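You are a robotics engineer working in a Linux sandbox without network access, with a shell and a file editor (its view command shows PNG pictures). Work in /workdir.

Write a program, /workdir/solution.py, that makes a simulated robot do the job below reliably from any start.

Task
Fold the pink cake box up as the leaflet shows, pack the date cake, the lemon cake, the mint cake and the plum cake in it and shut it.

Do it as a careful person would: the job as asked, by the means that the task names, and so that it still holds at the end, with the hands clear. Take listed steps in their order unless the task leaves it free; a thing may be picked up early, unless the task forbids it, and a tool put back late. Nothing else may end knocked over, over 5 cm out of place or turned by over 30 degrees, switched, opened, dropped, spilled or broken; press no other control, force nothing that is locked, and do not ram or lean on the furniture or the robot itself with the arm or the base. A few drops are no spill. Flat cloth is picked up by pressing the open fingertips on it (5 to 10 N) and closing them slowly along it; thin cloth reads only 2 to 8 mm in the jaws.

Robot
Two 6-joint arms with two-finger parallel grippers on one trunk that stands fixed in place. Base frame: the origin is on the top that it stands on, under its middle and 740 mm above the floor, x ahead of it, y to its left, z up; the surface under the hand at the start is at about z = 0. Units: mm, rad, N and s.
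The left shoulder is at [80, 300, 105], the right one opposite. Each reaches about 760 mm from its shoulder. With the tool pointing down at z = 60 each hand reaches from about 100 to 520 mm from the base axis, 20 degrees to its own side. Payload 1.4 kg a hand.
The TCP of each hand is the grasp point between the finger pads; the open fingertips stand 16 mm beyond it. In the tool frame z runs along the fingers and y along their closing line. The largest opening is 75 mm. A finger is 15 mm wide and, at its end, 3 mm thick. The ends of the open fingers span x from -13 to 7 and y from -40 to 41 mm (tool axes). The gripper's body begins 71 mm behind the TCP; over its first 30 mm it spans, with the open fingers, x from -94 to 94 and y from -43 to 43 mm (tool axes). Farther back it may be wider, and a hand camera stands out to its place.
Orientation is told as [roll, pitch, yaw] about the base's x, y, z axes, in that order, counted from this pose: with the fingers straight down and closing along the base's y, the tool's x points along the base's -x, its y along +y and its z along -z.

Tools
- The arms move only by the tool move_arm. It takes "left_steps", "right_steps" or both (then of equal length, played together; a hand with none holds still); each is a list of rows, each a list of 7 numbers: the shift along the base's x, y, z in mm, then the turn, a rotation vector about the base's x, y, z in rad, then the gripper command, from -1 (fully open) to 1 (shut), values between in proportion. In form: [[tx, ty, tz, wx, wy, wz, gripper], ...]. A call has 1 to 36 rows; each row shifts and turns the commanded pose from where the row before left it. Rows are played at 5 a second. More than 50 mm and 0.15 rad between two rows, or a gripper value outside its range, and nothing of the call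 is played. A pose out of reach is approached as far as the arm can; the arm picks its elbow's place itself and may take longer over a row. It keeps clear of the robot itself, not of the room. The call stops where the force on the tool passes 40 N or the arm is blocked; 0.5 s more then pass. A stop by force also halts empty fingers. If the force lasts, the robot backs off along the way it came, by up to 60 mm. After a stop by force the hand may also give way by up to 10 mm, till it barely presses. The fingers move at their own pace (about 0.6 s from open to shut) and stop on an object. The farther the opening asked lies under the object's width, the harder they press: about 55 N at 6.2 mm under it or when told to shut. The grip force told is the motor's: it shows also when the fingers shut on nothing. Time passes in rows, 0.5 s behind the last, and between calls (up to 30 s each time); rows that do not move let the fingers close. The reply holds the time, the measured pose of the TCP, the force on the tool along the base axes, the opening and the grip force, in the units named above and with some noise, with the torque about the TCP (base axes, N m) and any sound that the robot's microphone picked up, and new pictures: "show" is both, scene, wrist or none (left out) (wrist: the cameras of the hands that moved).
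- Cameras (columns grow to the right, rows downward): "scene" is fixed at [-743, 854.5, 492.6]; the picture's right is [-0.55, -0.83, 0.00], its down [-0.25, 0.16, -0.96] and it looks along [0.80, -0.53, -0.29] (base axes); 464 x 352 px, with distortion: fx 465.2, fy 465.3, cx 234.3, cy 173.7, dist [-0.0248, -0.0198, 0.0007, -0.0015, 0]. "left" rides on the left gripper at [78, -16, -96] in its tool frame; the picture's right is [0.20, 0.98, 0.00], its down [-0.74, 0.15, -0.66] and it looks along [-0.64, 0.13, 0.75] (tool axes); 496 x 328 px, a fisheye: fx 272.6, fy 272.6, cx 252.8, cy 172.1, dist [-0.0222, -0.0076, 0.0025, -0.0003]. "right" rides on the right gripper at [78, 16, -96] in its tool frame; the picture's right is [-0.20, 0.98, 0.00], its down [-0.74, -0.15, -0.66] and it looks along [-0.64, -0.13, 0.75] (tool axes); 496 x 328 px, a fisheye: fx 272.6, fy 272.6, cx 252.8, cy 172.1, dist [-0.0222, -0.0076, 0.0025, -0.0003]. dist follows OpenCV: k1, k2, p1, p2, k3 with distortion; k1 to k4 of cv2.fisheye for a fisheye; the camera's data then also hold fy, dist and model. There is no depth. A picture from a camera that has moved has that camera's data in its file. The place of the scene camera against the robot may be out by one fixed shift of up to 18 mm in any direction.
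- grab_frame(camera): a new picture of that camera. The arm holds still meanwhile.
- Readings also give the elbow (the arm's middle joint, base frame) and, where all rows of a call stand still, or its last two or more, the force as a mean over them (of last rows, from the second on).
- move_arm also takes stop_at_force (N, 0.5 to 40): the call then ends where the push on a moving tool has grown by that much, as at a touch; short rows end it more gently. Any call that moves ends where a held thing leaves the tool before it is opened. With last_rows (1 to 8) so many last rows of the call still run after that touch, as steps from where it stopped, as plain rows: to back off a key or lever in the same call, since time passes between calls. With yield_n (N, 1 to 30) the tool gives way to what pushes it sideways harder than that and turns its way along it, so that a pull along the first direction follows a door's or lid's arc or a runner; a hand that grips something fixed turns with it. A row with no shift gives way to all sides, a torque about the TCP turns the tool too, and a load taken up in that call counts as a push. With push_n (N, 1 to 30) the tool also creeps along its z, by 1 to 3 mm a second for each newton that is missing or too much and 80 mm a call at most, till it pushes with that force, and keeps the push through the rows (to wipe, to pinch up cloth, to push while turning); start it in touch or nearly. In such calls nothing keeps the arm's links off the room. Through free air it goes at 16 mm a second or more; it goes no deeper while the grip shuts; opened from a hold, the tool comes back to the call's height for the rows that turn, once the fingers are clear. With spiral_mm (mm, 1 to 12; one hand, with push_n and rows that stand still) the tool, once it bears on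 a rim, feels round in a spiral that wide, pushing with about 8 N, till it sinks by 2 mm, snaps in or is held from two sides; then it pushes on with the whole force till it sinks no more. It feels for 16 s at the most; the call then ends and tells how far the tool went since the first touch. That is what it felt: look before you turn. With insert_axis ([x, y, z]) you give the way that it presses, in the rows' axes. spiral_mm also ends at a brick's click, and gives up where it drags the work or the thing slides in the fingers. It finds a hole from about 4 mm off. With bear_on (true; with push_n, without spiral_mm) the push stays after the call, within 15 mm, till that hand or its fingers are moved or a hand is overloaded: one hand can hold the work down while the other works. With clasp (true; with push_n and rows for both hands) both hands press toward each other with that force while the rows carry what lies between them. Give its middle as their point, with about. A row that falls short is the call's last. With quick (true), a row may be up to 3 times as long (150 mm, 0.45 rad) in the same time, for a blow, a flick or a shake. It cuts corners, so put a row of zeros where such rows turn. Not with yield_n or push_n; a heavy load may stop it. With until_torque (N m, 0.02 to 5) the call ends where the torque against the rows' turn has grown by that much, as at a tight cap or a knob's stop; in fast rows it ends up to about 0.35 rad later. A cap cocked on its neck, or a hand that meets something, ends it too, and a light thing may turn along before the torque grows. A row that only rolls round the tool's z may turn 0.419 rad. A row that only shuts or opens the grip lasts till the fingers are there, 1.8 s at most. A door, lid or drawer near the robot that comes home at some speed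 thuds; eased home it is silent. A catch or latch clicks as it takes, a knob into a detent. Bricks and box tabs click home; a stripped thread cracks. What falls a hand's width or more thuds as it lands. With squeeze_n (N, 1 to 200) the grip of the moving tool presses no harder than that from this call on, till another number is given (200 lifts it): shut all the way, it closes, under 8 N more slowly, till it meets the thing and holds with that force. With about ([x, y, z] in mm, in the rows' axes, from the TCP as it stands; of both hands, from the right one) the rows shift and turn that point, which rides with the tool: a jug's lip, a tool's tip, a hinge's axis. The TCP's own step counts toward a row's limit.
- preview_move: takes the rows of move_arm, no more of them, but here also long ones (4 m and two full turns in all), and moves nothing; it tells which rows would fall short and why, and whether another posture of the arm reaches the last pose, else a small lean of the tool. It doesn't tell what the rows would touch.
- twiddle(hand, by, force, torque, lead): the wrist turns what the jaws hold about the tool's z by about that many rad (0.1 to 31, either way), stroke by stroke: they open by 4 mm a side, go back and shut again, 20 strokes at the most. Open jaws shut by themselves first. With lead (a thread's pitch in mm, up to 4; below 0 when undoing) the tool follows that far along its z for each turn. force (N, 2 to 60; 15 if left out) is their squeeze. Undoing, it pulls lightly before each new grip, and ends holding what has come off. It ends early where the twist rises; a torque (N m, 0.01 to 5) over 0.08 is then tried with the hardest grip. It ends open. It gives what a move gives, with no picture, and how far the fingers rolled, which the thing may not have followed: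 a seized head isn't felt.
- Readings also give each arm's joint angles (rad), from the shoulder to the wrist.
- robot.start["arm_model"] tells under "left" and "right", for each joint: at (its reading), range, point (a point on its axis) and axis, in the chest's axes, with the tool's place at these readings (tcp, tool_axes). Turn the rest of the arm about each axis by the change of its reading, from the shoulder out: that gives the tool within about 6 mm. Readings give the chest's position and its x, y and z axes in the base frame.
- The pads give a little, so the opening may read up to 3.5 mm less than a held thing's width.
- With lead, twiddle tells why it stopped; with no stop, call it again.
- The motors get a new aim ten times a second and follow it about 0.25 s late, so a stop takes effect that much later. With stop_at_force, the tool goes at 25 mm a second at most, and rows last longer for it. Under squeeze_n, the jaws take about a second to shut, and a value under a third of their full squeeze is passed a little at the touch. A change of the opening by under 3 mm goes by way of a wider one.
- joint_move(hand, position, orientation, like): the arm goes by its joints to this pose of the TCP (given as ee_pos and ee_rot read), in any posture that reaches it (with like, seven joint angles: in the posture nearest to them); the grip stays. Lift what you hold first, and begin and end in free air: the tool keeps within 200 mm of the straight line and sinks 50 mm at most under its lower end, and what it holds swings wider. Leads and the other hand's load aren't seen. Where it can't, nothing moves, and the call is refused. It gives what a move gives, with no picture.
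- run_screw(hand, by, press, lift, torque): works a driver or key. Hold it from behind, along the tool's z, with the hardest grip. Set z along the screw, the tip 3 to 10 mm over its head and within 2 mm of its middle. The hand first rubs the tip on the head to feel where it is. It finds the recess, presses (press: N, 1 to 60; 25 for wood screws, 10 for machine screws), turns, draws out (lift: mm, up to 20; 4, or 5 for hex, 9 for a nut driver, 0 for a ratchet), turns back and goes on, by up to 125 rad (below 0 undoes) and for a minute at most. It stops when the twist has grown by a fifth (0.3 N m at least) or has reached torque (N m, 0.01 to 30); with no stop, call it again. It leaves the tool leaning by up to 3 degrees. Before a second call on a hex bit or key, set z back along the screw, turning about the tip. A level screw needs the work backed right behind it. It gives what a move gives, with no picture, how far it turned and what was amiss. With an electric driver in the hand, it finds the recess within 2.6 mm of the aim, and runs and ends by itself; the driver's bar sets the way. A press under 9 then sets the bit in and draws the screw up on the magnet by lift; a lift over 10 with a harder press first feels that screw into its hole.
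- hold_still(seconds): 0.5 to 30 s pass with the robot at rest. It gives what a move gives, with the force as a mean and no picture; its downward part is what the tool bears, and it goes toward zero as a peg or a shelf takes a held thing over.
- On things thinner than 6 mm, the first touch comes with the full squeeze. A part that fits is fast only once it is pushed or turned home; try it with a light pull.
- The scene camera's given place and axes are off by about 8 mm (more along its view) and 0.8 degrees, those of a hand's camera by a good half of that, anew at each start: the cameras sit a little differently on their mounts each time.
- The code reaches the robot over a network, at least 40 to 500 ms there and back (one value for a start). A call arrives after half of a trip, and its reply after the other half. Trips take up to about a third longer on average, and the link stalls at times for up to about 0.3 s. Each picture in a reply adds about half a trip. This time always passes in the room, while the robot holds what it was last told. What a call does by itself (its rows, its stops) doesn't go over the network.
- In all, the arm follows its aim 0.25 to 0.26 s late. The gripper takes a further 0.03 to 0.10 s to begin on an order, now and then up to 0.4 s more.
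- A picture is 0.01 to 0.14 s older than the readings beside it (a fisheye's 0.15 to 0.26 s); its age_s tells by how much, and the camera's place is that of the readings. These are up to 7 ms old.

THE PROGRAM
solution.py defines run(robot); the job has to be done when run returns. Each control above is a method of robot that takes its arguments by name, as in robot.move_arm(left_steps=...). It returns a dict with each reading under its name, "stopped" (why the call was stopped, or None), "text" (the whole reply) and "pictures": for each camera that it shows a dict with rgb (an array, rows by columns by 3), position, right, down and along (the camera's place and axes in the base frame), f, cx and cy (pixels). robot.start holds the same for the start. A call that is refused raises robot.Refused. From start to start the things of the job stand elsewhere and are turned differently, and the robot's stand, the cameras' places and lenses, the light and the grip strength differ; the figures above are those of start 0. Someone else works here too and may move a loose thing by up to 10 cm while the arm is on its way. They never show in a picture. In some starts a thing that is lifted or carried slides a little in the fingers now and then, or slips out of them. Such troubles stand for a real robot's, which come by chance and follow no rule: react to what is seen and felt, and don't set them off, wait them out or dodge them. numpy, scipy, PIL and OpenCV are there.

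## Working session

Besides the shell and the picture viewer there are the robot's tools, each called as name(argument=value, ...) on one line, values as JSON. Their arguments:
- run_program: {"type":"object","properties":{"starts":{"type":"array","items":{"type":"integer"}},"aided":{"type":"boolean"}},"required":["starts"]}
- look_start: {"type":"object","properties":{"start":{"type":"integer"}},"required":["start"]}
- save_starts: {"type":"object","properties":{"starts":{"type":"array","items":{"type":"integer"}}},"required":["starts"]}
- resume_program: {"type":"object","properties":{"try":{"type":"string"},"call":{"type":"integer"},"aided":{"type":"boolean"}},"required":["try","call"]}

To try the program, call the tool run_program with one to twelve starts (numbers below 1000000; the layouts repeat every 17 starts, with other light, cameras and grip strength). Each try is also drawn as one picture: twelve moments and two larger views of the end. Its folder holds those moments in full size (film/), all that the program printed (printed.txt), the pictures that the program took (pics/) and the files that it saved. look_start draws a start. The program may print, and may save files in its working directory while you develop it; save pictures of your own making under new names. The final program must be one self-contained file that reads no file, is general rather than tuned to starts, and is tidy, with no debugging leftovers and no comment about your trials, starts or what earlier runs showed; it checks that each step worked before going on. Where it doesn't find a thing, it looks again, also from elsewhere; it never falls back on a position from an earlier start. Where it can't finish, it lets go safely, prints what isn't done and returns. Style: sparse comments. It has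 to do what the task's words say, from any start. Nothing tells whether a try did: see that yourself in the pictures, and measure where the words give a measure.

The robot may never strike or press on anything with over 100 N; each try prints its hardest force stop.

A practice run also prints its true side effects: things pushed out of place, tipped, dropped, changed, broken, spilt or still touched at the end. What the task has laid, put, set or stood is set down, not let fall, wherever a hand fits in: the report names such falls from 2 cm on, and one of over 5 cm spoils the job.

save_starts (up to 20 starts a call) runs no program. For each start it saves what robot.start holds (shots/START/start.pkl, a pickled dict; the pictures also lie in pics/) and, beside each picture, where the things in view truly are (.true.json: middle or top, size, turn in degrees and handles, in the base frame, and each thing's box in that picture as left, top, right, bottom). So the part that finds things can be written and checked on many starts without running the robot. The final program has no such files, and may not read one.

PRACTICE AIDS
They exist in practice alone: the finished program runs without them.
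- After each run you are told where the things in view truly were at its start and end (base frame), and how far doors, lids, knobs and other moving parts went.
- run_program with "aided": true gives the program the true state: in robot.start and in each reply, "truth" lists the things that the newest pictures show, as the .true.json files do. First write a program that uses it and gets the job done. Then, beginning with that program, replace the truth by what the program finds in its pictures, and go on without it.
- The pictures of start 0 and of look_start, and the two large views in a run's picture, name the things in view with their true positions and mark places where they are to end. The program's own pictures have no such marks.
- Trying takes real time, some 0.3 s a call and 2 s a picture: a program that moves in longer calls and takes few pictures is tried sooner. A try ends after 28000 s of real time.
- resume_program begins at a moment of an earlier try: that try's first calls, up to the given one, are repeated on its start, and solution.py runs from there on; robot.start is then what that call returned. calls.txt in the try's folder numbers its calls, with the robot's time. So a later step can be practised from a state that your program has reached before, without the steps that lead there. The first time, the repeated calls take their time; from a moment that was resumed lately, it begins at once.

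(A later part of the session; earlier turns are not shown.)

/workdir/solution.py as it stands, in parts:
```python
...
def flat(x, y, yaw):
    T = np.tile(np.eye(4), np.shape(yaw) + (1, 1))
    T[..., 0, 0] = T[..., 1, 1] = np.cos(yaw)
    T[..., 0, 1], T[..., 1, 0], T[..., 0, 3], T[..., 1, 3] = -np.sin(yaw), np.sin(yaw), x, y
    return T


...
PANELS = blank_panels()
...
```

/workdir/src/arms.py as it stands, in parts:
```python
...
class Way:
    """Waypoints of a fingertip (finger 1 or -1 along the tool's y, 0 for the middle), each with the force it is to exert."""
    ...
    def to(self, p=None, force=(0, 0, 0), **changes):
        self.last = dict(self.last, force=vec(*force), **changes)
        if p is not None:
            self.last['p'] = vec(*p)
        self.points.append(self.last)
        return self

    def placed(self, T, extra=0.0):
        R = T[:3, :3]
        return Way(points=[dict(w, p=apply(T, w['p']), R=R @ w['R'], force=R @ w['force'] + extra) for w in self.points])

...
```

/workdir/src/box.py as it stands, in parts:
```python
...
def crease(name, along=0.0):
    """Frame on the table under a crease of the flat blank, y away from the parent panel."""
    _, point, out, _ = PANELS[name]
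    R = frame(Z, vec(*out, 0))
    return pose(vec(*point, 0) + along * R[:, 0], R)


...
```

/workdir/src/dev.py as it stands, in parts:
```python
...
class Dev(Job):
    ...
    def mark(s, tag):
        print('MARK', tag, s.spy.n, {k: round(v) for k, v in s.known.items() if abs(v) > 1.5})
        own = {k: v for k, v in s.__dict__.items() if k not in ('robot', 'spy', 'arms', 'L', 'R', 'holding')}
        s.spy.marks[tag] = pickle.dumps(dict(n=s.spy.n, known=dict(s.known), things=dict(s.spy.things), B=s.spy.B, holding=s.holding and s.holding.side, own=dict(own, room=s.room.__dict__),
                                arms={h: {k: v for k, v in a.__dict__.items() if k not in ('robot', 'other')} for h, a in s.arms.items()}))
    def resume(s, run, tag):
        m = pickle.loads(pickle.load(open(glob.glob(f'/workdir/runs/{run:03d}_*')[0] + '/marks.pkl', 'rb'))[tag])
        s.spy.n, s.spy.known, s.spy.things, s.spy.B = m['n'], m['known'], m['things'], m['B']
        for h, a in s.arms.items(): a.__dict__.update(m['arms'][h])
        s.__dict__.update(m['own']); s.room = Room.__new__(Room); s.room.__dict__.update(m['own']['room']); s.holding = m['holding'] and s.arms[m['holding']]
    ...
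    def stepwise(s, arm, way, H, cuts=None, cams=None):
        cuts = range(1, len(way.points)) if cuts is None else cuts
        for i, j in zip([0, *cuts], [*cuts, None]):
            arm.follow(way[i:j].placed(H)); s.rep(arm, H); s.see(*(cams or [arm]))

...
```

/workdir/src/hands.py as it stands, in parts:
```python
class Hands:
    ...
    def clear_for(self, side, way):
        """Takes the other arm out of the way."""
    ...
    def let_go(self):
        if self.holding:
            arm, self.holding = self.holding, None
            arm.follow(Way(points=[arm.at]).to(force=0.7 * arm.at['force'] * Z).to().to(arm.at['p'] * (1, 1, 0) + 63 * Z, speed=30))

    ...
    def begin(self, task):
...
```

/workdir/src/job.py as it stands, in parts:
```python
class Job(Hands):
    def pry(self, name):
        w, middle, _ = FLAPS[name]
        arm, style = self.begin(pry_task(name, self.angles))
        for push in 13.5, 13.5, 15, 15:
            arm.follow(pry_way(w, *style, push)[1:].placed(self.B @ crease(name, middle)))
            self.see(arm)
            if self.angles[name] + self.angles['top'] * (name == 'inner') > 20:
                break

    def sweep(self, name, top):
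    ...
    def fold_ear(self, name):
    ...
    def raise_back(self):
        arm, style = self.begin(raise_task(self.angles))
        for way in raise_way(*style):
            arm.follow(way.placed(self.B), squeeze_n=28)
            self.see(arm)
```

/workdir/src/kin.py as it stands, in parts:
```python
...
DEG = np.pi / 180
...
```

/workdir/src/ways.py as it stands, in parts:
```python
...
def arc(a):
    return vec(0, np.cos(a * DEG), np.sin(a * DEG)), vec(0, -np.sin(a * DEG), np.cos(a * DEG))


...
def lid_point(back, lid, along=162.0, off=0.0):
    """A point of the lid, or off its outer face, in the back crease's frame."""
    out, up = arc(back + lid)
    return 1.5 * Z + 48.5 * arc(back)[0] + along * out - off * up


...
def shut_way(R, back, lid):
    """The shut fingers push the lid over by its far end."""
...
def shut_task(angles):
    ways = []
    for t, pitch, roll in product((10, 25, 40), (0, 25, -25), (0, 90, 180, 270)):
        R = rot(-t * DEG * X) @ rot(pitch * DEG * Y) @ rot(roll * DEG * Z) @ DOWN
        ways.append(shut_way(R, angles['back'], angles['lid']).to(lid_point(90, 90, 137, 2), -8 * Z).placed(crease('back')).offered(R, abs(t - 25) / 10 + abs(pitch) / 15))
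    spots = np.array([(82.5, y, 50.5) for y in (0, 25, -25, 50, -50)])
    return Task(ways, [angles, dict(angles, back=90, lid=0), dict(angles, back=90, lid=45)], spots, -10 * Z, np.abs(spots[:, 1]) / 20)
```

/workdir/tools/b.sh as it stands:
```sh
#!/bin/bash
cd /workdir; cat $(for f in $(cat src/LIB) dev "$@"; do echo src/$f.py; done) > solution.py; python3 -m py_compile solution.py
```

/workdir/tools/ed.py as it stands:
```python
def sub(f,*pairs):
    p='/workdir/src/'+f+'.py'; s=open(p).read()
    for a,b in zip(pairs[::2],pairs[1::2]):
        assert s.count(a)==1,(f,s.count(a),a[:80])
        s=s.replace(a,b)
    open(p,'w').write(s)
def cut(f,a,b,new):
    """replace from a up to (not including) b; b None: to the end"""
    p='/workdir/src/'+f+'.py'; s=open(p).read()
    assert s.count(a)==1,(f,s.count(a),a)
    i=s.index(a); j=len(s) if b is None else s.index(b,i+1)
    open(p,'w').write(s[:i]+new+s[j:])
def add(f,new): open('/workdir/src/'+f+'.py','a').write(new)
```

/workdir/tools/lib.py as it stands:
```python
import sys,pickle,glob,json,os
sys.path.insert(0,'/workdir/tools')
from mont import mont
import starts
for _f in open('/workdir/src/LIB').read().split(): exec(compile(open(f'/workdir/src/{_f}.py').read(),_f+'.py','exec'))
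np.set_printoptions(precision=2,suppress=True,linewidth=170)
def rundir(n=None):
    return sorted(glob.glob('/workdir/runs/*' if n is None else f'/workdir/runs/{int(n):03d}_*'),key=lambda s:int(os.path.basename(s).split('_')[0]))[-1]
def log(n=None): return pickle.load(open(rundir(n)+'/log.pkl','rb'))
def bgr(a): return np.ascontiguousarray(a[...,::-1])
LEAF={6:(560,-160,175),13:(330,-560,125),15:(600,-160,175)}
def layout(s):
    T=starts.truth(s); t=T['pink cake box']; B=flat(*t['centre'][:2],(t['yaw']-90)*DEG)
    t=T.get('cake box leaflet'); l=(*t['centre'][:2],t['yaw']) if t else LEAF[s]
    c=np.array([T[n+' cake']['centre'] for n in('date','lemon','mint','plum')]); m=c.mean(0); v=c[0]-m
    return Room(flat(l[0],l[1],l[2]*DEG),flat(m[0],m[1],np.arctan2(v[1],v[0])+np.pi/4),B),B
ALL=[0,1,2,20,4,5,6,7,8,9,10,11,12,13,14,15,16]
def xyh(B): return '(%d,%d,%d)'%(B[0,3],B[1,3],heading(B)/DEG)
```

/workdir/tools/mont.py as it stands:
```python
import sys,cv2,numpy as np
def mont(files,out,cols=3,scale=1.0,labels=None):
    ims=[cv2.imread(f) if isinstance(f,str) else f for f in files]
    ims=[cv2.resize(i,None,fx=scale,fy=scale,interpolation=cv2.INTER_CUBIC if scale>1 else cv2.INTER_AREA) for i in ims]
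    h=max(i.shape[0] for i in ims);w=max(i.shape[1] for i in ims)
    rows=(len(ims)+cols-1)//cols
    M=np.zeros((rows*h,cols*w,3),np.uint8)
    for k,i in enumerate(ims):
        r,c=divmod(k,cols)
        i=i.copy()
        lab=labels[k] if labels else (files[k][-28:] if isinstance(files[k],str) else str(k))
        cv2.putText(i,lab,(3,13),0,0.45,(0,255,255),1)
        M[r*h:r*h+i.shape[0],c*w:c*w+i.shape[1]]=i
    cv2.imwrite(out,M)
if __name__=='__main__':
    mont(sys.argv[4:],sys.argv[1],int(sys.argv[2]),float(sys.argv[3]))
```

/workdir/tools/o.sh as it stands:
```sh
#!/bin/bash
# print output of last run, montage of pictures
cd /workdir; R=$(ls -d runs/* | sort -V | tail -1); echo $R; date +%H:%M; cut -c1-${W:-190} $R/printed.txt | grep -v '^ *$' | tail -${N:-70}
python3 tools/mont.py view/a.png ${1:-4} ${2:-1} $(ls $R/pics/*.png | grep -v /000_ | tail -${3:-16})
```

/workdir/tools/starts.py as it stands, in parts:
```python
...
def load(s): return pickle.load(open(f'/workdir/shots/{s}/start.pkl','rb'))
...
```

```bash
cd /workdir && ls view pics | head -80; ls runs/064_start1 runs/064_start1/film; cat runs/064_start1/printed.txt | grep -v '^ *$' | cut -c1-170 | tail -50
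```

```text
pics:

view:
a.png
b.png
runs/064_start1:
calls.txt
film
film.png
log.pkl
marks.pkl
pics
printed.txt
solution.py

runs/064_start1/film:
00_886s.png
01_934s.png
02_1046s.png
03_1047s.png
04_1060s.png
05_1068s.png
06_1119s.png
07_1158s.png
08_1160s.png
09_1165s.png
10_1172s.png
11_1174s.png
   #0 truth box (368,193,46), lid:1, tuck:102, wing-:58, bear-:92, wing+:96, back:-1, side-:91, bear+:90, side+:89, top:89
slide (402,114,15) left None 25 
   #363 truth box (400,116,14)
plan (400,116,14) left ('wing+', 0, 38, 55) 10 hold [ 11.3 -25.8   3. ] [-0.1  0.4 -0.9]
   #369 truth back:0
   #372 truth box (401,118,13) tilt 1, wing+:90, lid:-3, back:52
   #373 truth box (401,118,13) tilt 1
   #375 truth box (402,119,13), back:15, lid:-2
MARK raised 376 {'fear+': 90, 'front': 89, 'top': 89, 'inner': 90, 'side+': 89, 'fear-': 90, 'bear+': 90, 'side-': 91, 'back': 15, 'bear-': 91, 'wing+': 90, 'wing-': 58, 
slide (400,101,-0) left None 25 
   #381 truth box (398,103,-1)
plan (398,103,-1) right (array([ 0.4, -0.4, -0.8]), array([ 0. ,  0.9, -0.4])) 4 hold [82.5 50.  50.5] [ 0.1 -0.4 -0.9]
   #386 truth box (399,103,-1)
MARK shut 387 {'fear+': 90, 'front': 89, 'top': 90, 'inner': 89, 'side+': 89, 'fear-': 90, 'bear+': 90, 'side-': 91, 'back': 15, 'lid': -2, 'bear-': 91, 'wing+': 90, 'win
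   #388  tip [  0.3 236.8  27.2] err [ 0.3 -0.2  0.2] F [-1. -2. -1.] o 0.0 g 46.2
   #391  tip [  1.6 101.9 164.2] err [ 1.6 -3.8  4.5] F [ 3. -2.  1.] o 0.0 g 45.9
   #392 truth box (408,103,-1), front:90, lid:11
   #394  tip [ -0.6 -30.9 186.3] err [-0.6 -5.3  1.6] F [ 2. -2.  2.] o 0.0 g 46.0
   #395 truth lid:12
   #397  tip [   0.5 -105.9  140.5] err [0.5 3.5 7.8] F [ 2. -3. -2.] o 0.0 g 45.8
   #398 truth tuck:112, lid:49, wing-:49, back:91
MARK half 400 {'fear+': 90, 'front': 90, 'top': 90, 'inner': 89, 'side+': 89, 'fear-': 90, 'bear+': 90, 'side-': 90, 'back': 90, 'lid': 49, 'bear-': 91, 'wing+': 90, 'win
```

View /workdir/start0/pics/000_scene.png

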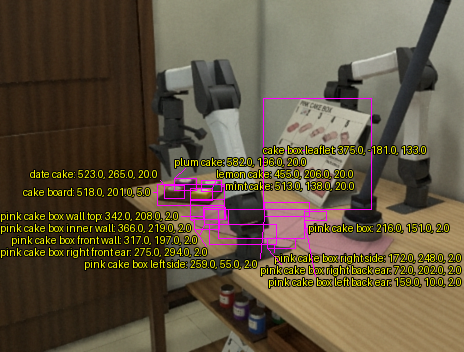

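View /workdir/runs/064_start1/film.png

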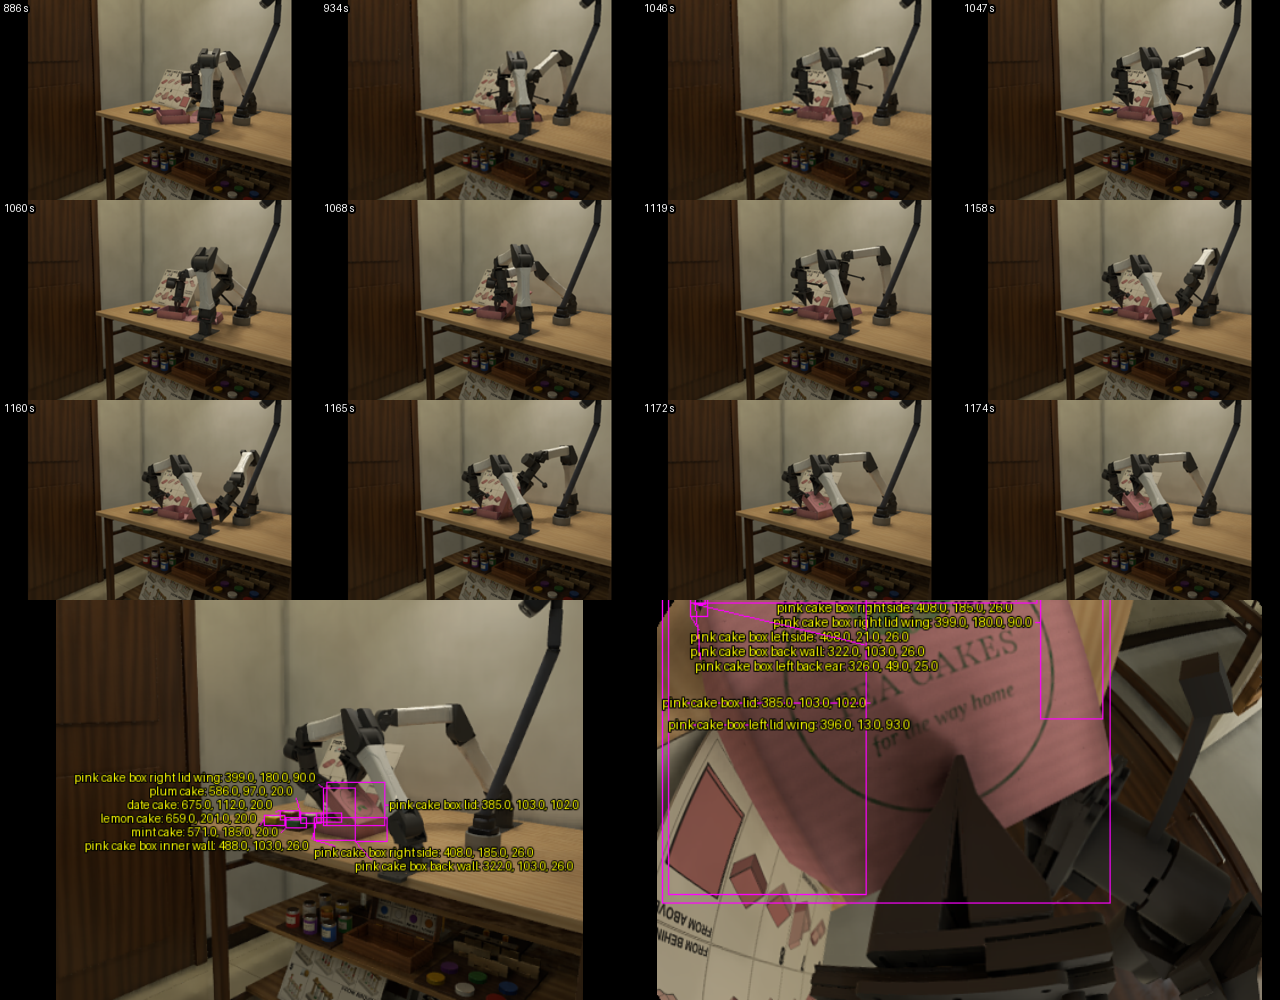

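```bash
cd /workdir && for r in 057 058 059 060 061 062 063; do echo == $r; grep MARK runs/${r}_*/printed.txt | cut -c1-330; tail -8 runs/${r}_*/solution.py | cut -c1-200; done
```

```text
== 057
MARK seated 184 {'fear+': 90, 'front': 89, 'top': 90, 'inner': 89, 'side+': 89, 'fear-': 90, 'bear+': 22, 'side-': 89, 'bear-': 5}

def main(d):
    d.resume(56, 'rolled')
    d.seat_tabs(); d.mark('seated')
    for n in 'bear+', 'bear-': d.fold_ear(n)
    d.mark('ears')
    for n in 'wing+', 'wing-', 'tuck':
        d.pry(n); d.sweep(n, 150); d.mark(n)
== 058
MARK ears 228 {'fear+': 90, 'front': 89, 'top': 89, 'inner': 90, 'side+': 91, 'fear-': 90, 'bear+': 90, 'side-': 91, 'bear-': 83}
MARK wing+ 250 {'fear+': 90, 'front': 89, 'top': 89, 'inner': 90, 'side+': 90, 'fear-': 90, 'bear+': 90, 'side-': 91, 'bear-': 83, 'wing+': 97}
        pickle.dump(d.spy.log, open('log.pkl', 'wb')); pickle.dump(d.spy.marks, open('marks.pkl', 'wb')); print(' ' * 3000)

def main(d):
    d.resume(57, 'seated')
    for n in 'bear+', 'bear-': d.fold_ear(n)
    d.mark('ears')
    for n in 'wing+', 'wing-', 'tuck':
        d.pry(n); d.sweep(n, 150); d.mark(n)
== 059
    except Exception: print(traceback.format_exc()[-1200:])
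    finally:
        pickle.dump(d.spy.log, open('log.pkl', 'wb')); pickle.dump(d.spy.marks, open('marks.pkl', 'wb')); print(' ' * 3000)

def main(d):
    d.resume(58, 'wing+')
    for n in 'wing-', 'tuck':
        d.pry(n); d.sweep(n, 150); d.mark(n)
== 060
MARK wing- 271 {'fear+': 90, 'front': 89, 'top': 89, 'inner': 90, 'side+': 90, 'fear-': 90, 'bear+': 90, 'side-': 91, 'bear-': 83, 'wing+': 97, 'wing-': 22}
MARK tuck 299 {'fear+': 90, 'front': 89, 'top': 89, 'inner': 90, 'side+': 89, 'fear-': 90, 'bear+': 90, 'side-': 91, 'bear-': 83, 'wing+': 96, 'wing-': 22, 'pink cake box lid flap': 102}
    except Exception: print(traceback.format_exc()[-1200:])
    finally:
        pickle.dump(d.spy.log, open('log.pkl', 'wb')); pickle.dump(d.spy.marks, open('marks.pkl', 'wb')); print(' ' * 3000)

def main(d):
    d.resume(58, 'wing+')
    for n in 'wing-', 'tuck':
        d.pry(n); d.sweep(n, 150); d.mark(n)
== 061
MARK wings 314 {'fear+': 90, 'front': 89, 'top': 89, 'inner': 90, 'side+': 89, 'fear-': 90, 'bear+': 90, 'side-': 91, 'bear-': 83, 'wing+': 96, 'wing-': 54, 'tuck': 102}
MARK raised 330 {'fear+': 90, 'front': 89, 'top': 89, 'inner': 90, 'side+': 89, 'fear-': 90, 'bear+': 90, 'side-': 91, 'lid': 36, 'bear-': 83, 'wing+': 96, 'wing-': 54, 'tuck': 102}
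MARK shut 335 {'fear+': 91, 'front': 90, 'top': 89, 'inner': 90, 'side+': 89, 'fear-': 90, 'bear+': 90, 'side-': 91, 'lid': 22, 'bear-': 83, 'wing+': 96, 'wing-': 54, 'tuck': 102}
MARK half 344 {'fear+': 90, 'front': 90, 'top': 89, 'inner': 90, 'side+': 89, 'fear-': 90, 'bear+': 90, 'side-': 91, 'lid': 65, 'bear-': 83, 'wing+': 96, 'wing-': 54, 'tuck': 102}
    d.resume(60, 'tuck'); d.known['tuck'] = d.known.pop('pink cake box lid flap'); d.angles.pop('pink cake box lid flap'); d.see()
    d.sweep('wing-', 150); d.mark('wings')
    arm, style = d.begin(raise_task(d.angles))
    H = d.B @ crease('back'); way = raise_way(*style)
    d.stepwise(arm, way, H, [6, 11, 15, 18]); d.mark('raised')
    arm, R = d.begin(shut_task(d.angles)); d.mark('shut')
    H = d.B @ crease('back'); way = shut_way(R, d.angles['back'], d.angles['lid'])
    d.stepwise(arm, way, H, [2, 6, 9]); d.let_go(); d.mark('half')
== 062
        pickle.dump(d.spy.log, open('log.pkl', 'wb')); pickle.dump(d.spy.marks, open('marks.pkl', 'wb')); print(' ' * 3000)

def main(d):
    d.resume(61, 'wings')
    d.sweep('wing-', 125); d.fold_ear('bear-'); d.mark('wings')
    arm, style = d.begin(raise_task(d.angles)); d.also = ('left',)
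    H = d.B @ crease('back'); way = raise_way(*style)
    d.stepwise(arm, way, H, [6, 11, 15, 18]); d.mark('raised')
== 063
MARK wing 326 {'fear+': 90, 'front': 89, 'top': 89, 'inner': 90, 'side+': 89, 'fear-': 90, 'bear+': 90, 'side-': 91, 'bear-': 83, 'wing+': 96, 'wing-': 58, 'tuck': 102}
MARK wings 358 {'fear+': 90, 'front': 89, 'top': 89, 'inner': 90, 'side+': 89, 'fear-': 90, 'bear+': 90, 'side-': 91, 'bear-': 92, 'wing+': 96, 'wing-': 58, 'tuck': 102}
MARK raised 379 {'fear+': 90, 'front': 89, 'top': 89, 'inner': 90, 'side+': 89, 'fear-': 90, 'bear+': 90, 'side-': 91, 'lid': 22, 'bear-': 92, 'wing+': 96, 'wing-': 58, 'tuck': 102}
        pickle.dump(d.spy.log, open('log.pkl', 'wb')); pickle.dump(d.spy.marks, open('marks.pkl', 'wb')); print(' ' * 3000)

def main(d):
    d.resume(61, 'wings')
    d.sweep('wing-', 145); d.mark('wing'); d.fold_ear('bear-'); d.mark('wings')
    arm, style = d.begin(raise_task(d.angles)); d.also = ('left',)
    H = d.B @ crease('back'); way = raise_way(*style)
    d.stepwise(arm, way, H, [6, 11, 15, 18]); d.mark('raised')
```

```bash
cd /workdir && python3 - <<'E'
exec(open('tools/ed.py').read())
sub('job',"if self.angles[name] + self.angles['top'] * (name == 'inner') > 20:","if w * np.sin((self.angles[name] + self.angles['top'] * (name == 'inner')) * DEG) > 17:")
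E
cat > src/t1.py <<'E'

def main(d):
    d.resume(58, 'wing+')
    d.pry('wing-'); d.sweep('wing-', 135); d.mark('wing-')
    d.pry('tuck'); d.sweep('tuck', 150); d.mark('tuck')
    d.fold_ear('bear-'); d.mark('wings')
    d.raise_back(); d.mark('raised')
    arm, R = d.begin(shut_task(d.angles)); d.mark('shut')
    d.also = ('scene',)
    H = d.B @ crease('back'); way = shut_way(R, d.angles['back'], d.angles['lid'])
    d.stepwise(arm, way[:-1], H, [2, 6, 9], cams=['left']); d.let_go(); d.mark('half')
    H = d.B @ crease('back')
    way = Way(R)
    for a in 55, 65, 72, 78, 84, 90:
        out, up = arc(90 + a)
        way.to(lid_point(90, a) - 25 * out - 3 * up, 1.5 * up, speed=8)
    way.to(force=(0, 0, -6)).to(force=(0, 0, -12)).to().to(way.last['p'] + 30 * Z).to(way.last['p'] + 60 * Z)
    d.clear_for(arm.side, way.placed(H))
    d.stepwise(arm, way, H, cams=['left'])
E
tools/b.sh t1
```

```text
(no output)
```

resume_program(try="058_start1", call=250, aided=true)

```text
start 1: the program ran to its end; ended at 1148 s after 151 calls; force stops 0; side effects: none; picture: runs/065_start1/film.png
truly, at the start (base frame, mm): pink cake box middle [316.0, 192.0, 2.0], turned 103.0 degrees; date cake middle [674.0, 112.0, 20.0], turned 104.0 degrees; pink cake box inside top [314.0, 192.0, 3.0], turned 103.0 degrees; lemon cake middle [659.0, 201.0, 20.0], turned 100.0 degrees; mint cake middle [570.0, 185.0, 20.0], turned 104.0 degrees; plum cake middle [585.0, 97.0, 20.0], turned 92.0 degrees; pink cake box right front ear middle [402.0, 320.0, 2.0], turned to -0.0 degrees (shut 90.0, open 0.0); pink cake box front wall middle [424.0, 217.0, 2.0], turned to -0.0 degrees (shut 90.0, open 0.0); pink cake box wall top middle [451.0, 223.0, 2.0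], turned to -0.0 degrees (shut 90.0, open 0.0); pink cake box inner wall middle [477.0, 230.0, 2.0], turned to 0.0 degrees (shut 90.0, open 0.0); pink cake box right side middle [292.0, 295.0, 2.0], turned to 0.0 degrees (shut 90.0, open 0.0); pink cake box left front ear middle [449.0, 115.0, 2.0], turned to -0.0 degrees (shut 90.0, open 0.0); pink cake box right back ear middle [185.0, 270.0, 2.0], turned to 0.0 degrees (shut 90.0, open 0.0); pink cake box left side middle [340.0, 89.0, 2.0], turned to 0.0 degrees (shut 90.0, open 0.0); cake box leaflet middle [601.0, -169.0, 133.0], turned 166.0 degrees; pink cake box back wall middle [208.0, 167.0, 2.0], turned to -0.0 degrees (shut 90.0, open 0.0)
truly, at the end (base frame, mm): pink cake box middle [410.0, 130.0, 2.0], turned 94.0 degrees; date cake middle [675.0, 112.0, 20.0], turned 104.0 degrees; pink cake box inside top [409.0, 130.0, 3.0], turned 94.0 degrees; lemon cake middle [659.0, 201.0, 20.0], turned 100.0 degrees; mint cake middle [571.0, 185.0, 20.0], turned 104.0 degrees; plum cake middle [586.0, 97.0, 20.0], turned 92.0 degrees; pink cake box wall top middle [494.0, 136.0, 50.0], turned to 89.2 degrees (shut 90.0, open 0.0); pink cake box inner wall middle [490.0, 136.0, 26.0], turned to 89.9 degrees (shut 90.0, open 0.0); pink cake box front wall middle [497.0, 136.0, 26.0], turned to 89.4 degrees (shut 90.0, open 0.0); pink cake box left front ear middle [498.0, 84.0, 25.0], turned to 89.6 degrees (shut 90.0, open 0.0); pink cake box left side middle [417.0, 49.0, 26.0], turned to 90.5 degrees (shut 90.0, open 0.0); pink cake box right side middle [404.0, 211.0, 26.0], turned to 89.2 degrees (shut 90.0, open 0.0); pink cake box left lid wing middle [202.0, 23.0, 33.0], turned to 47.7 degrees (shut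 90.0, open 0.0); pink cake box left back ear middle [331.0, 69.0, 25.0], turned to 89.5 degrees (shut 90.0, open 0.0); pink cake box right back ear middle [323.0, 178.0, 26.0], turned to 89.9 degrees (shut 90.0, open 0.0); pink cake box back wall middle [300.0, 121.0, 6.0], turned to 9.9 degrees (shut 90.0, open 0.0)
truly, parts that move: pink cake box right front ear turns from 90 (shut) to 0 (open) degrees: -0 at the start, -0 to 89.6 on the way, 89.6 at the end; pink cake box front wall turns from 90 (shut) to 0 (open) degrees: -0 at the start, -0 to 89.4 on the way, 89.4 at the end; pink cake box wall top turns from 90 (shut) to 0 (open) degrees: -0 at the start, -0 to 89.4 on the way, 89.2 at the end; pink cake box inner wall turns from 90 (shut) to 0 (open) degrees: 0 at the start, 0 to 89.9 on the way, 89.9 at the end; pink cake box right side turns from 90 (shut) to 0 (open) degrees: 0 at the start, 0 to 89.6 on the way, 89.2 at the end; pink cake box left front ear turns from 90 (shut) to 0 (open) degrees: -0 at the start, -0 to 89.6 on the way, 89.6 at the end; pink cake box right back ear turns from 90 (shut) to 0 (open) degrees: 0 at the start, 0 to 90.1 on the way, 89.9 at the end; pink cake box left side turns from 90 (shut) to 0 (open) degrees: 0 at the start, 0 to 91.1 on the way, 90.5 at the end
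```

```bash
cd /workdir && N=100 W=250 tools/o.sh 4 0.8 24
```

```text
runs/065_start1
01:47
   #0 truth box (385,86,-9), wing-:1, wing+:97, bear-:83, bear+:90, side-:91, side+:90, inner:90
plan (385,86,-9) right (1, 30) 12 hold [-237.7   20.5    3. ] [ 0.1 -0.2 -1. ]
   #256 truth box (386,86,-9)
   #258 truth wing-:10
   #260 truth wing-:21
   #262 truth wing-:40
plan (386,86,-9) right (array([ 0.3, -0.5, -0.8]), array([0.9, 0.2, 0.3])) 21 hold [-237.7  -20.5    3. ] [ 0.1 -0.2 -1. ]
   #269  tip [-2.6 -2.4 18.9] err [-2.6  8.2 -7.2] F [-1. -7. -3.] o 0.0 g 45.5
   #273  tip [-2.2 -4.8 17.2] err [-2.2 11.1 -5.9] F [  2. -16.  -5.] o 0.0 g 46.1
   #275 truth wing-:83
   #277 truth wing-:48
MARK wing- 277 {'fear+': 90, 'front': 89, 'top': 89, 'inner': 90, 'side+': 90, 'fear-': 90, 'bear+': 90, 'side-': 91, 'bear-': 83, 'wing+': 97, 'wing-': 48}
slide (359,192,50) left None 25 
   #282 truth box (357,191,50)
plan (357,191,50) right (1, 15) 17 hold [-216.    20.5    3. ] [ 0.2 -0.4 -0.9]
   #286 truth box (357,190,50)
plan (357,190,50) right (array([ 0.3, -0.2, -0.9]), array([-0.9, -0.1, -0.3])) 20 hold [-216.  -41.    3.] [-0.2 -0.4 -0.9]
   #300 truth box (356,189,50)
   #301  tip [  2.4 -41.5  37.3] err [  2.4 -30.    9.9] F [-0. -2.  1.] o 0.0 g 46.2
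   #304  tip [-4.6 -6.2 11. ] err [-4.6 16.  -8. ] F [-2. -5. -7.] o 0.0 g 45.9
   #306 truth box (357,189,50)
MARK tuck 308 {'fear+': 90, 'front': 89, 'top': 89, 'inner': 90, 'side+': 89, 'fear-': 90, 'bear+': 90, 'side-': 91, 'bear-': 83, 'wing+': 96, 'wing-': 48}
plan (357,189,50) left (0, 82.9, 160) 22 hold [-275.   -18.5    3. ] [ 0.1  0.2 -1. ]
   #317 truth box (373,181,47), bear-:148, lid:2, back:-2
   #319 truth bear-:88, back:-1
plan (373,181,47) left (0, 88.1, 160) 15 hold [-275.   -18.5    3. ] [ 0.1  0.2 -1. ]
   #327 truth box (383,175,45) tilt 1, bear-:150, side-:89, back:-3
   #329 truth bear-:90, side-:91, back:-1
MARK wings 329 {'fear+': 90, 'front': 89, 'top': 89, 'inner': 90, 'side+': 89, 'fear-': 90, 'bear+': 90, 'side-': 91, 'bear-': 90, 'wing+': 96, 'wing-': 48}
slide (403,154,21) left None 25 
   #333 truth box (402,155,20)
slide (398,121,12) left None 25 
   #336 truth box (398,121,12)
plan (398,121,12) left ('wing+', 0, 38, 55) 14 hold [ 11.3 -25.8   3. ] [-0.1  0.4 -0.9]
   #343 truth box (399,123,11) tilt 2, wing+:89, lid:-3, back:52
   #345 truth box (400,124,10), back:14, lid:-2
MARK raised 345 {'fear+': 90, 'front': 89, 'top': 89, 'inner': 90, 'side+': 89, 'fear-': 90, 'bear+': 90, 'side-': 90, 'back': 14, 'lid': -2, 'bear-': 90, 'wing+': 90, 'wing-': 48}
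slide (407,130,4) left None 25 
   #350 truth box (408,128,4)
plan (408,128,4) left (array([ 0. , -0.4, -0.9]), array([ 0. ,  0.9, -0.4])) 5 hold [ 82.5 -50.   50.5] [ 0.2  0.6 -0.7]
   #354 truth box (410,130,4)
MARK shut 354 {'fear+': 90, 'front': 89, 'top': 89, 'inner': 90, 'side+': 89, 'fear-': 90, 'bear+': 90, 'side-': 90, 'back': 14, 'lid': -2, 'bear-': 90, 'wing+': 90, 'wing-': 48}
   #355  tip [  0.4 236.6  22.4] err [ 0.4 -1.4 -0.8] F [-0. -1. -2.] o 0.0 g 27.3
   #356 truth lid:-4, back:6
   #358  tip [ -1.2 101.  158.4] err [-1.2 -7.  -0. ] F [-2. -1.  2.] o 0.0 g 27.1
   #359 truth lid:-3
   #361  tip [ -0.8 -32.5 185. ] err [-0.8 -7.7  0.2] F [ 1. -2.  2.] o 0.0 g 27.2
   #362 truth box (410,129,4), back:10
   #364  tip [ -0.2 -91.4 156. ] err [-0.2 -5.6 -0.9] F [-1. -2.  2.] o 0.0 g 27.3
MARK half 367 {'fear+': 90, 'front': 89, 'top': 89, 'inner': 90, 'side+': 89, 'fear-': 90, 'bear+': 90, 'side-': 90, 'back': 10, 'lid': -3, 'bear-': 90, 'wing+': 90, 'wing-': 48}
   #369  tip [   0.9 -114.5  126.3] err [ 0.9 -4.  -4.7] F [ 1.  1. -2.] o 0.0 g 27.0
   #370 truth box (410,130,4)
   #372  tip [   1.  -125.1  106.2] err [ 1.  -2.2 -4.4] F [-0. -0. -1.] o 0.0 g 27.1
   #375  tip [   2.2 -129.7   88.9] err [ 2.2 -0.3 -6.3] F [ 0.  1. -2.] o 0.0 g 26.6
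   #378  tip [   1.1 -132.8   76.6] err [ 1.1  0.6 -4.8] F [ 1.  0. -0.] o 0.0 g 26.8
   #381  tip [   1.5 -133.9   61.1] err [ 1.5  2.1 -6.2] F [ 1.  2. -1.] o 0.0 g 27.2
   #384  tip [   2.1 -133.1   46.4] err [ 2.1  3.9 -6.6] F [-1.  0. -2.] o 0.0 g 27.1
   #387  tip [   4.9 -126.6   40.9] err [  4.9  10.4 -12.1] F [-1. -2.  0.] o 0.0 g 26.5
   #390  tip [  12.1 -113.5   26.4] err [ 12.1  23.5 -26.6] F [ 0.  0. -0.] o 0.0 g 27.0
   #393  tip [   1.5 -138.6   52.6] err [ 1.5 -1.6 -0.4] F [-0. -0.  1.] o 0.0 g 26.9
   #396  tip [  -0.9 -138.3   82.2] err [-0.9 -1.3 -0.8] F [-0.  2.  1.] o 0.0 g 26.6
   #399  tip [   0.7 -138.3  142.7] err [ 0.7 -1.3 -0.3] F [-2. -3.  2.] o 0.0 g 27.2
```

```bash
cd /workdir && ls runs/065_start1/pics | grep png | tr '\n' ' '; python3 tools/mont.py view/a.png 3 1 $(ls runs/065_start1/pics/*.png | grep -v /000_ | head -15 | tail -12)
```

```text
302_left.png 308_right.png 310_right.png 312_right.png 315_right.png 321_right.png 328_right.png 330_right.png 336_left.png 340_right.png 342_right.png 344_right.png 347_right.png 349_right.png 355_right.png 361_right.png 363_right.png 370_left.png 373_left.png 375_left.png 380_left.png 384_left.png 386_left.png 391_left.png 394_left.png 400_left.png 402_left.png 404_left.png 410_left.png 414_left.png 416_left.png 417_scene.png 419_left.png 420_scene.png 422_left.png 423_scene.png 425_left.png 426_scene.png 430_left.png 431_scene.png 433_left.png 434_scene.png 436_left.png 437_scene.png 439_left.png 440_scene.png 442_left.png 443_scene.png 445_left.png 446_scene.png 448_left.png 449_scene.png 451_left.png 452_scene.png 454_left.png 455_scene.png 457_left.png 458_scene.png 460_left.png 461_scene.png 
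```

View /workdir/view/a.png

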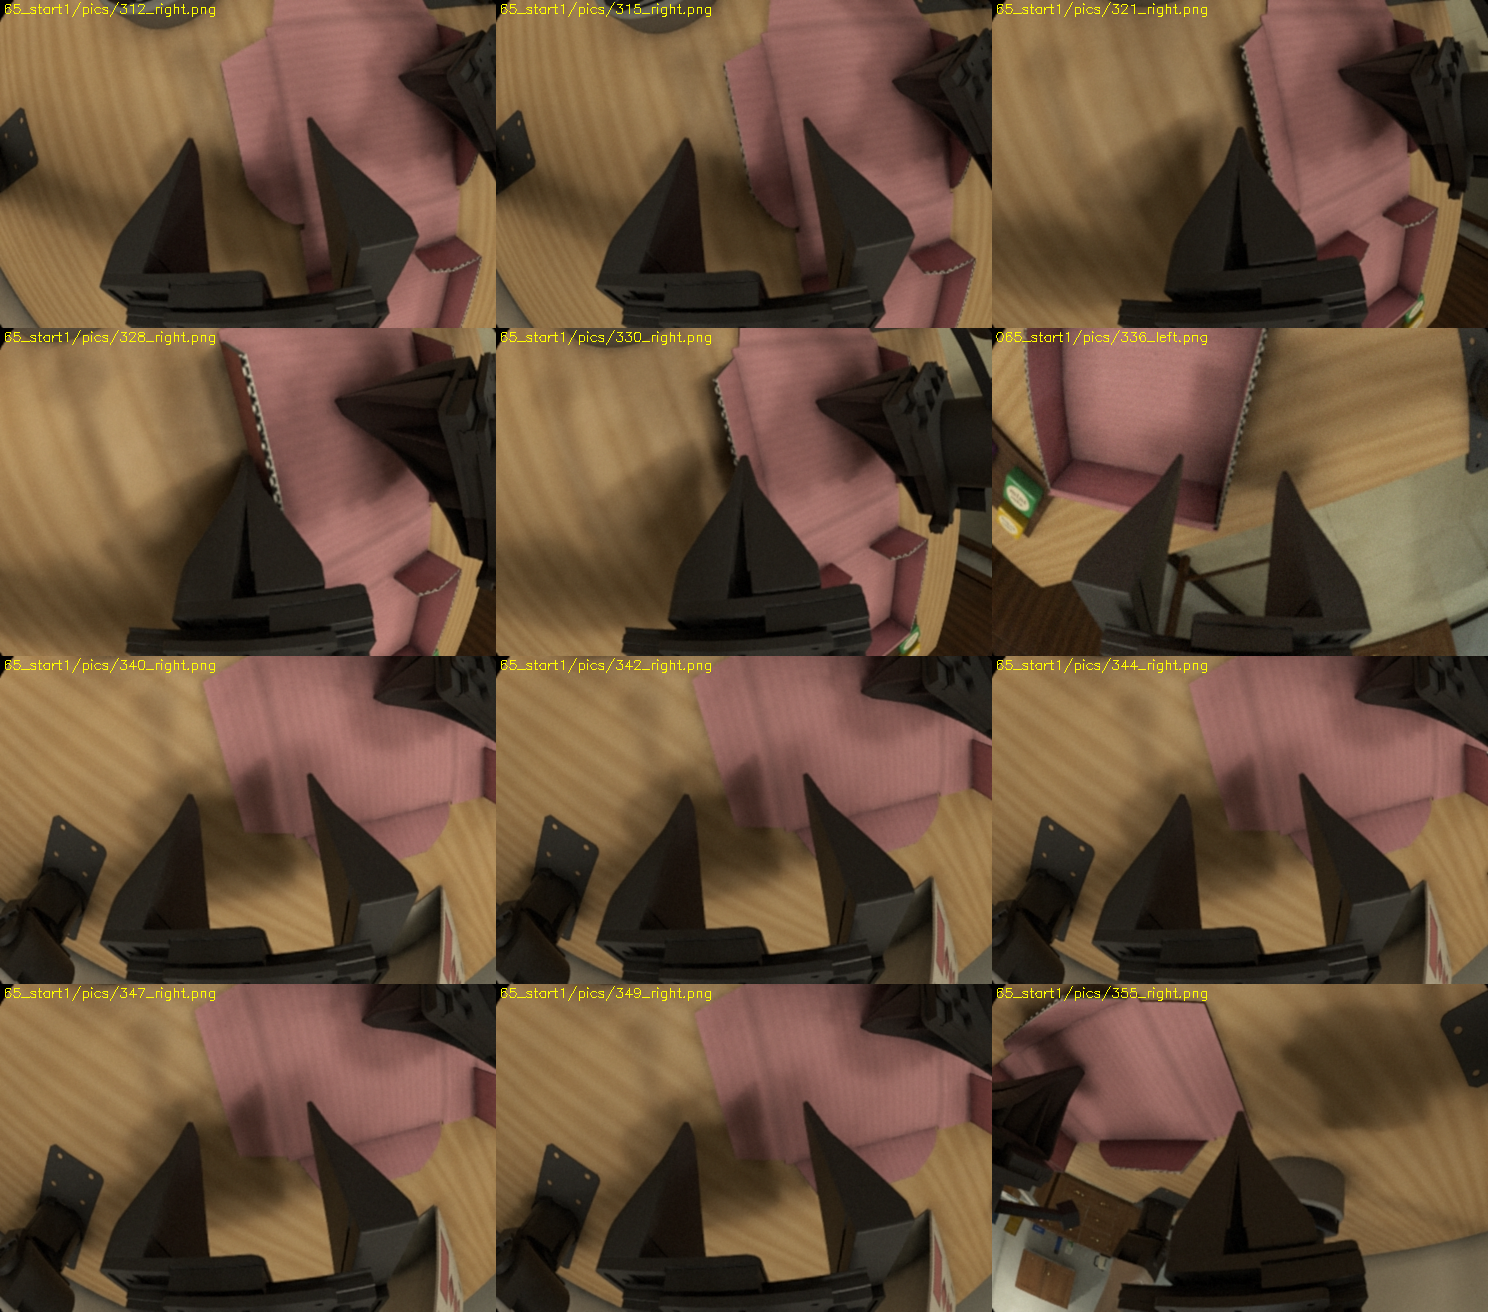

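```bash
cd /workdir && cat tools/starts.py | head -30; ls shots; python3 tools/mont.py view/a.png 5 0.62 $(for s in 0 1 2 4 5 6 7 8 9 10 11 12 13 14 15 16 17 20 30 37; do ls shots/$s/pics/*left.png; done) $(for s in 0 13 20 30 37; do ls shots/$s/pics/*right.png; done)
```

```text
import json,pickle,sys
def truth(s):
    T={}
    for c in ['scene','left','right']:
        for t in json.load(open(f'/workdir/shots/{s}/pics/000_{c}.true.json'))['things']: T[t['name']]=t
    return T
def load(s): return pickle.load(open(f'/workdir/shots/{s}/start.pkl','rb'))
if __name__=='__main__':
  for s in map(int,sys.argv[1:]):
    T=truth(s); d=load(s)
    print(s,s%17,d['left_ee_pos'],d['right_ee_pos'],d['pictures']['scene']['position'],end=' ')
    for n in ['pink cake box','cake box leaflet','plum cake']:
        t=T.get(n)
        if t: print(n[:4],t.get('centre',t.get('top'))[:2],t['yaw'],t['size'] if n[0]=='p' else '',end=' ')
    print()
0
1
10
11
12
13
14
15
16
17
2
20
30
37
4
5
6
7
8
9
```

View /workdir/view/a.png

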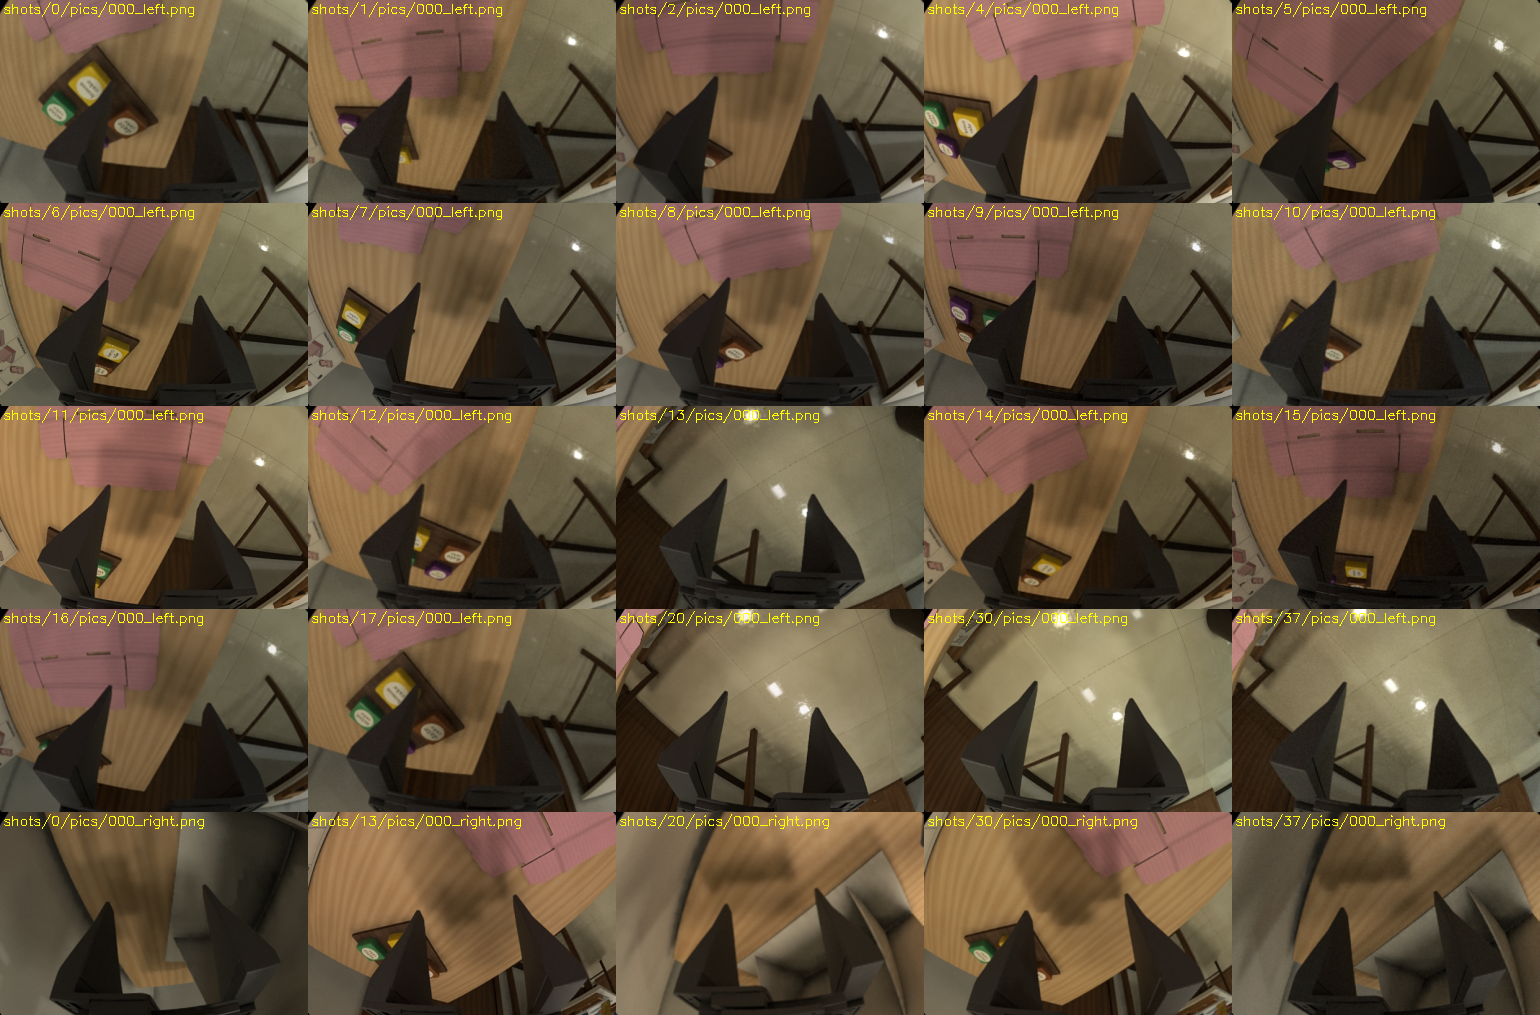

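```bash
cd /workdir && cat > tools/data.py <<'E'
NAMES = {'right side': 'side+', 'left side': 'side-', 'right front ear': 'fear+', 'left front ear': 'fear-', 'right back ear': 'bear+', 'left back ear': 'bear-', 'front wall': 'front', 'wall top': 'top', 'inner wall': 'inner', 'back wall': 'back', 'lid': 'lid', 'right lid wing': 'wing+', 'left lid wing': 'wing-', 'lid flap': 'tuck'}
def shots(runs):
    out=[]
    for n in runs:
        try: L=log(n)
        except Exception: continue
        start=int(rundir(n).split('start')[1]); known={}; B=None
        m=re.search(r"d\.resume\((\d+), '([^']+)'\)",open(rundir(n)+'/solution.py').read().split('def main')[-1])
        if m:
            try:
                k=pickle.loads(pickle.load(open(rundir(int(m[1]))+'/marks.pkl','rb'))[m[2]]); known={('tuck' if 'flap' in a else a):b for a,b in k['known'].items()}; B=k['B']
            except Exception as e: known=None
        if known is None: continue
        for r in L:
            fresh=set()
            for t in r.get('truth',[]) if r.get('pictures') else []:
                if t['name']=='pink cake box': B=flat(*t['centre'][:2],(t['yaw']-90)*DEG); fresh.add('base'); tilt=t.get('tilt',0)
                elif 'now' in t: k=NAMES[t['name'][14:]]; known[k]=t['now']; fresh.add(k)
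            for c,p in (r.get('pictures') or {}).items():
                if c!='scene' and B is not None:
                    out.append(dict(run=n,n=r['n'],start=start,side=c,pic=p,r=r,B=B,angles={k:known.get(k,0.0) for k in PANELS},fresh=fresh))
    return out
E
cat > /tmp/a.py <<'E'
exec(open('/workdir/tools/lib.py').read()); exec(open('/workdir/tools/data.py').read())
S=shots(range(30,66))
from collections import Counter
print(len(S),Counter((s['run'],s['start']) for s in S))
print(S[-1]['r']['truth'][:2], {k:v for k,v in S[-1]['pic'].items() if k!='rgb'})
ims=[]
pics=[starts.load(s)['pictures']['left'] for s in (0,2,4,5,7,11,14,16)]+[S[i]['pic'] for i in np.linspace(0,len(S)-1,8).astype(int)]
for p in pics:
    a=cv2.GaussianBlur(np.asarray(p['rgb'],np.float32),(0,0),1)+6
    l=np.log(a); rg=l[...,0]-l[...,1]; bg=l[...,2]-l[...,1]
    H=np.histogram2d(bg.ravel(),rg.ravel(),bins=(164,248),range=((-1,0.4),(-0.3,1.0)))[0]
    h=cv2.applyColorMap(np.clip(np.log1p(H[::-1])*40,0,255).astype(np.uint8),cv2.COLORMAP_INFERNO)
    pk=rg+0.6*bg
    g=cv2.cvtColor(np.clip((pk+0.3)*255,0,255).astype(np.uint8),cv2.COLOR_GRAY2BGR)
    ims.append(np.hstack([cv2.resize(bgr(p['rgb']),(248,164),interpolation=cv2.INTER_AREA),cv2.resize(g,(248,164),interpolation=cv2.INTER_AREA),h]))
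cv2.imwrite('/workdir/view/a.png',np.hstack([np.vstack(ims[:8]),np.vstack(ims[8:])]))
E
python3 /tmp/a.py
```

```text
463 Counter({(65, 1): 44, (50, 1): 39, (46, 1): 37, (40, 1): 33, (45, 1): 31, (44, 1): 28, (58, 1): 23, (63, 1): 23, (35, 1): 19, (42, 1): 18, (47, 1): 17, (34, 1): 16, (60, 1): 15, (61, 1): 15, (39, 1): 13, (52, 1): 13, (56, 1): 10, (64, 1): 10, (48, 1): 9, (53, 1): 9, (57, 1): 9, (49, 1): 7, (54, 1): 6, (41, 1): 4, (43, 1): 4, (51, 1): 4, (62, 1): 4, (55, 1): 3})
[{'name': 'pink cake box', 'centre': [410.0, 130.0, 2.0], 'size': [163.0, 173.0, 3.0], 'yaw': 94.0, 'tilt': 0, 'foot_top_z': [0.0, 3.0]}, {'name': 'date cake', 'centre': [675.0, 112.0, 20.0], 'size': [52.0, 52.0, 22.0], 'yaw': 104.0, 'tilt': 0, 'foot_top_z': [9.0, 31.0]}] {'position': array([342.6, 109.2, 210.5]), 'right': array([-0.25,  0.96, -0.08]), 'down': array([0.38, 0.18, 0.91]), 'along': array([ 0.89,  0.2 , -0.41]), 'f': 272.6, 'cx': 252.8, 'cy': 172.1, 'fy': 272.6, 'dist': array([-0.02, -0.01,  0.  , -0.  ]), 'model': 'fisheye', 'age_s': 0.24}
```

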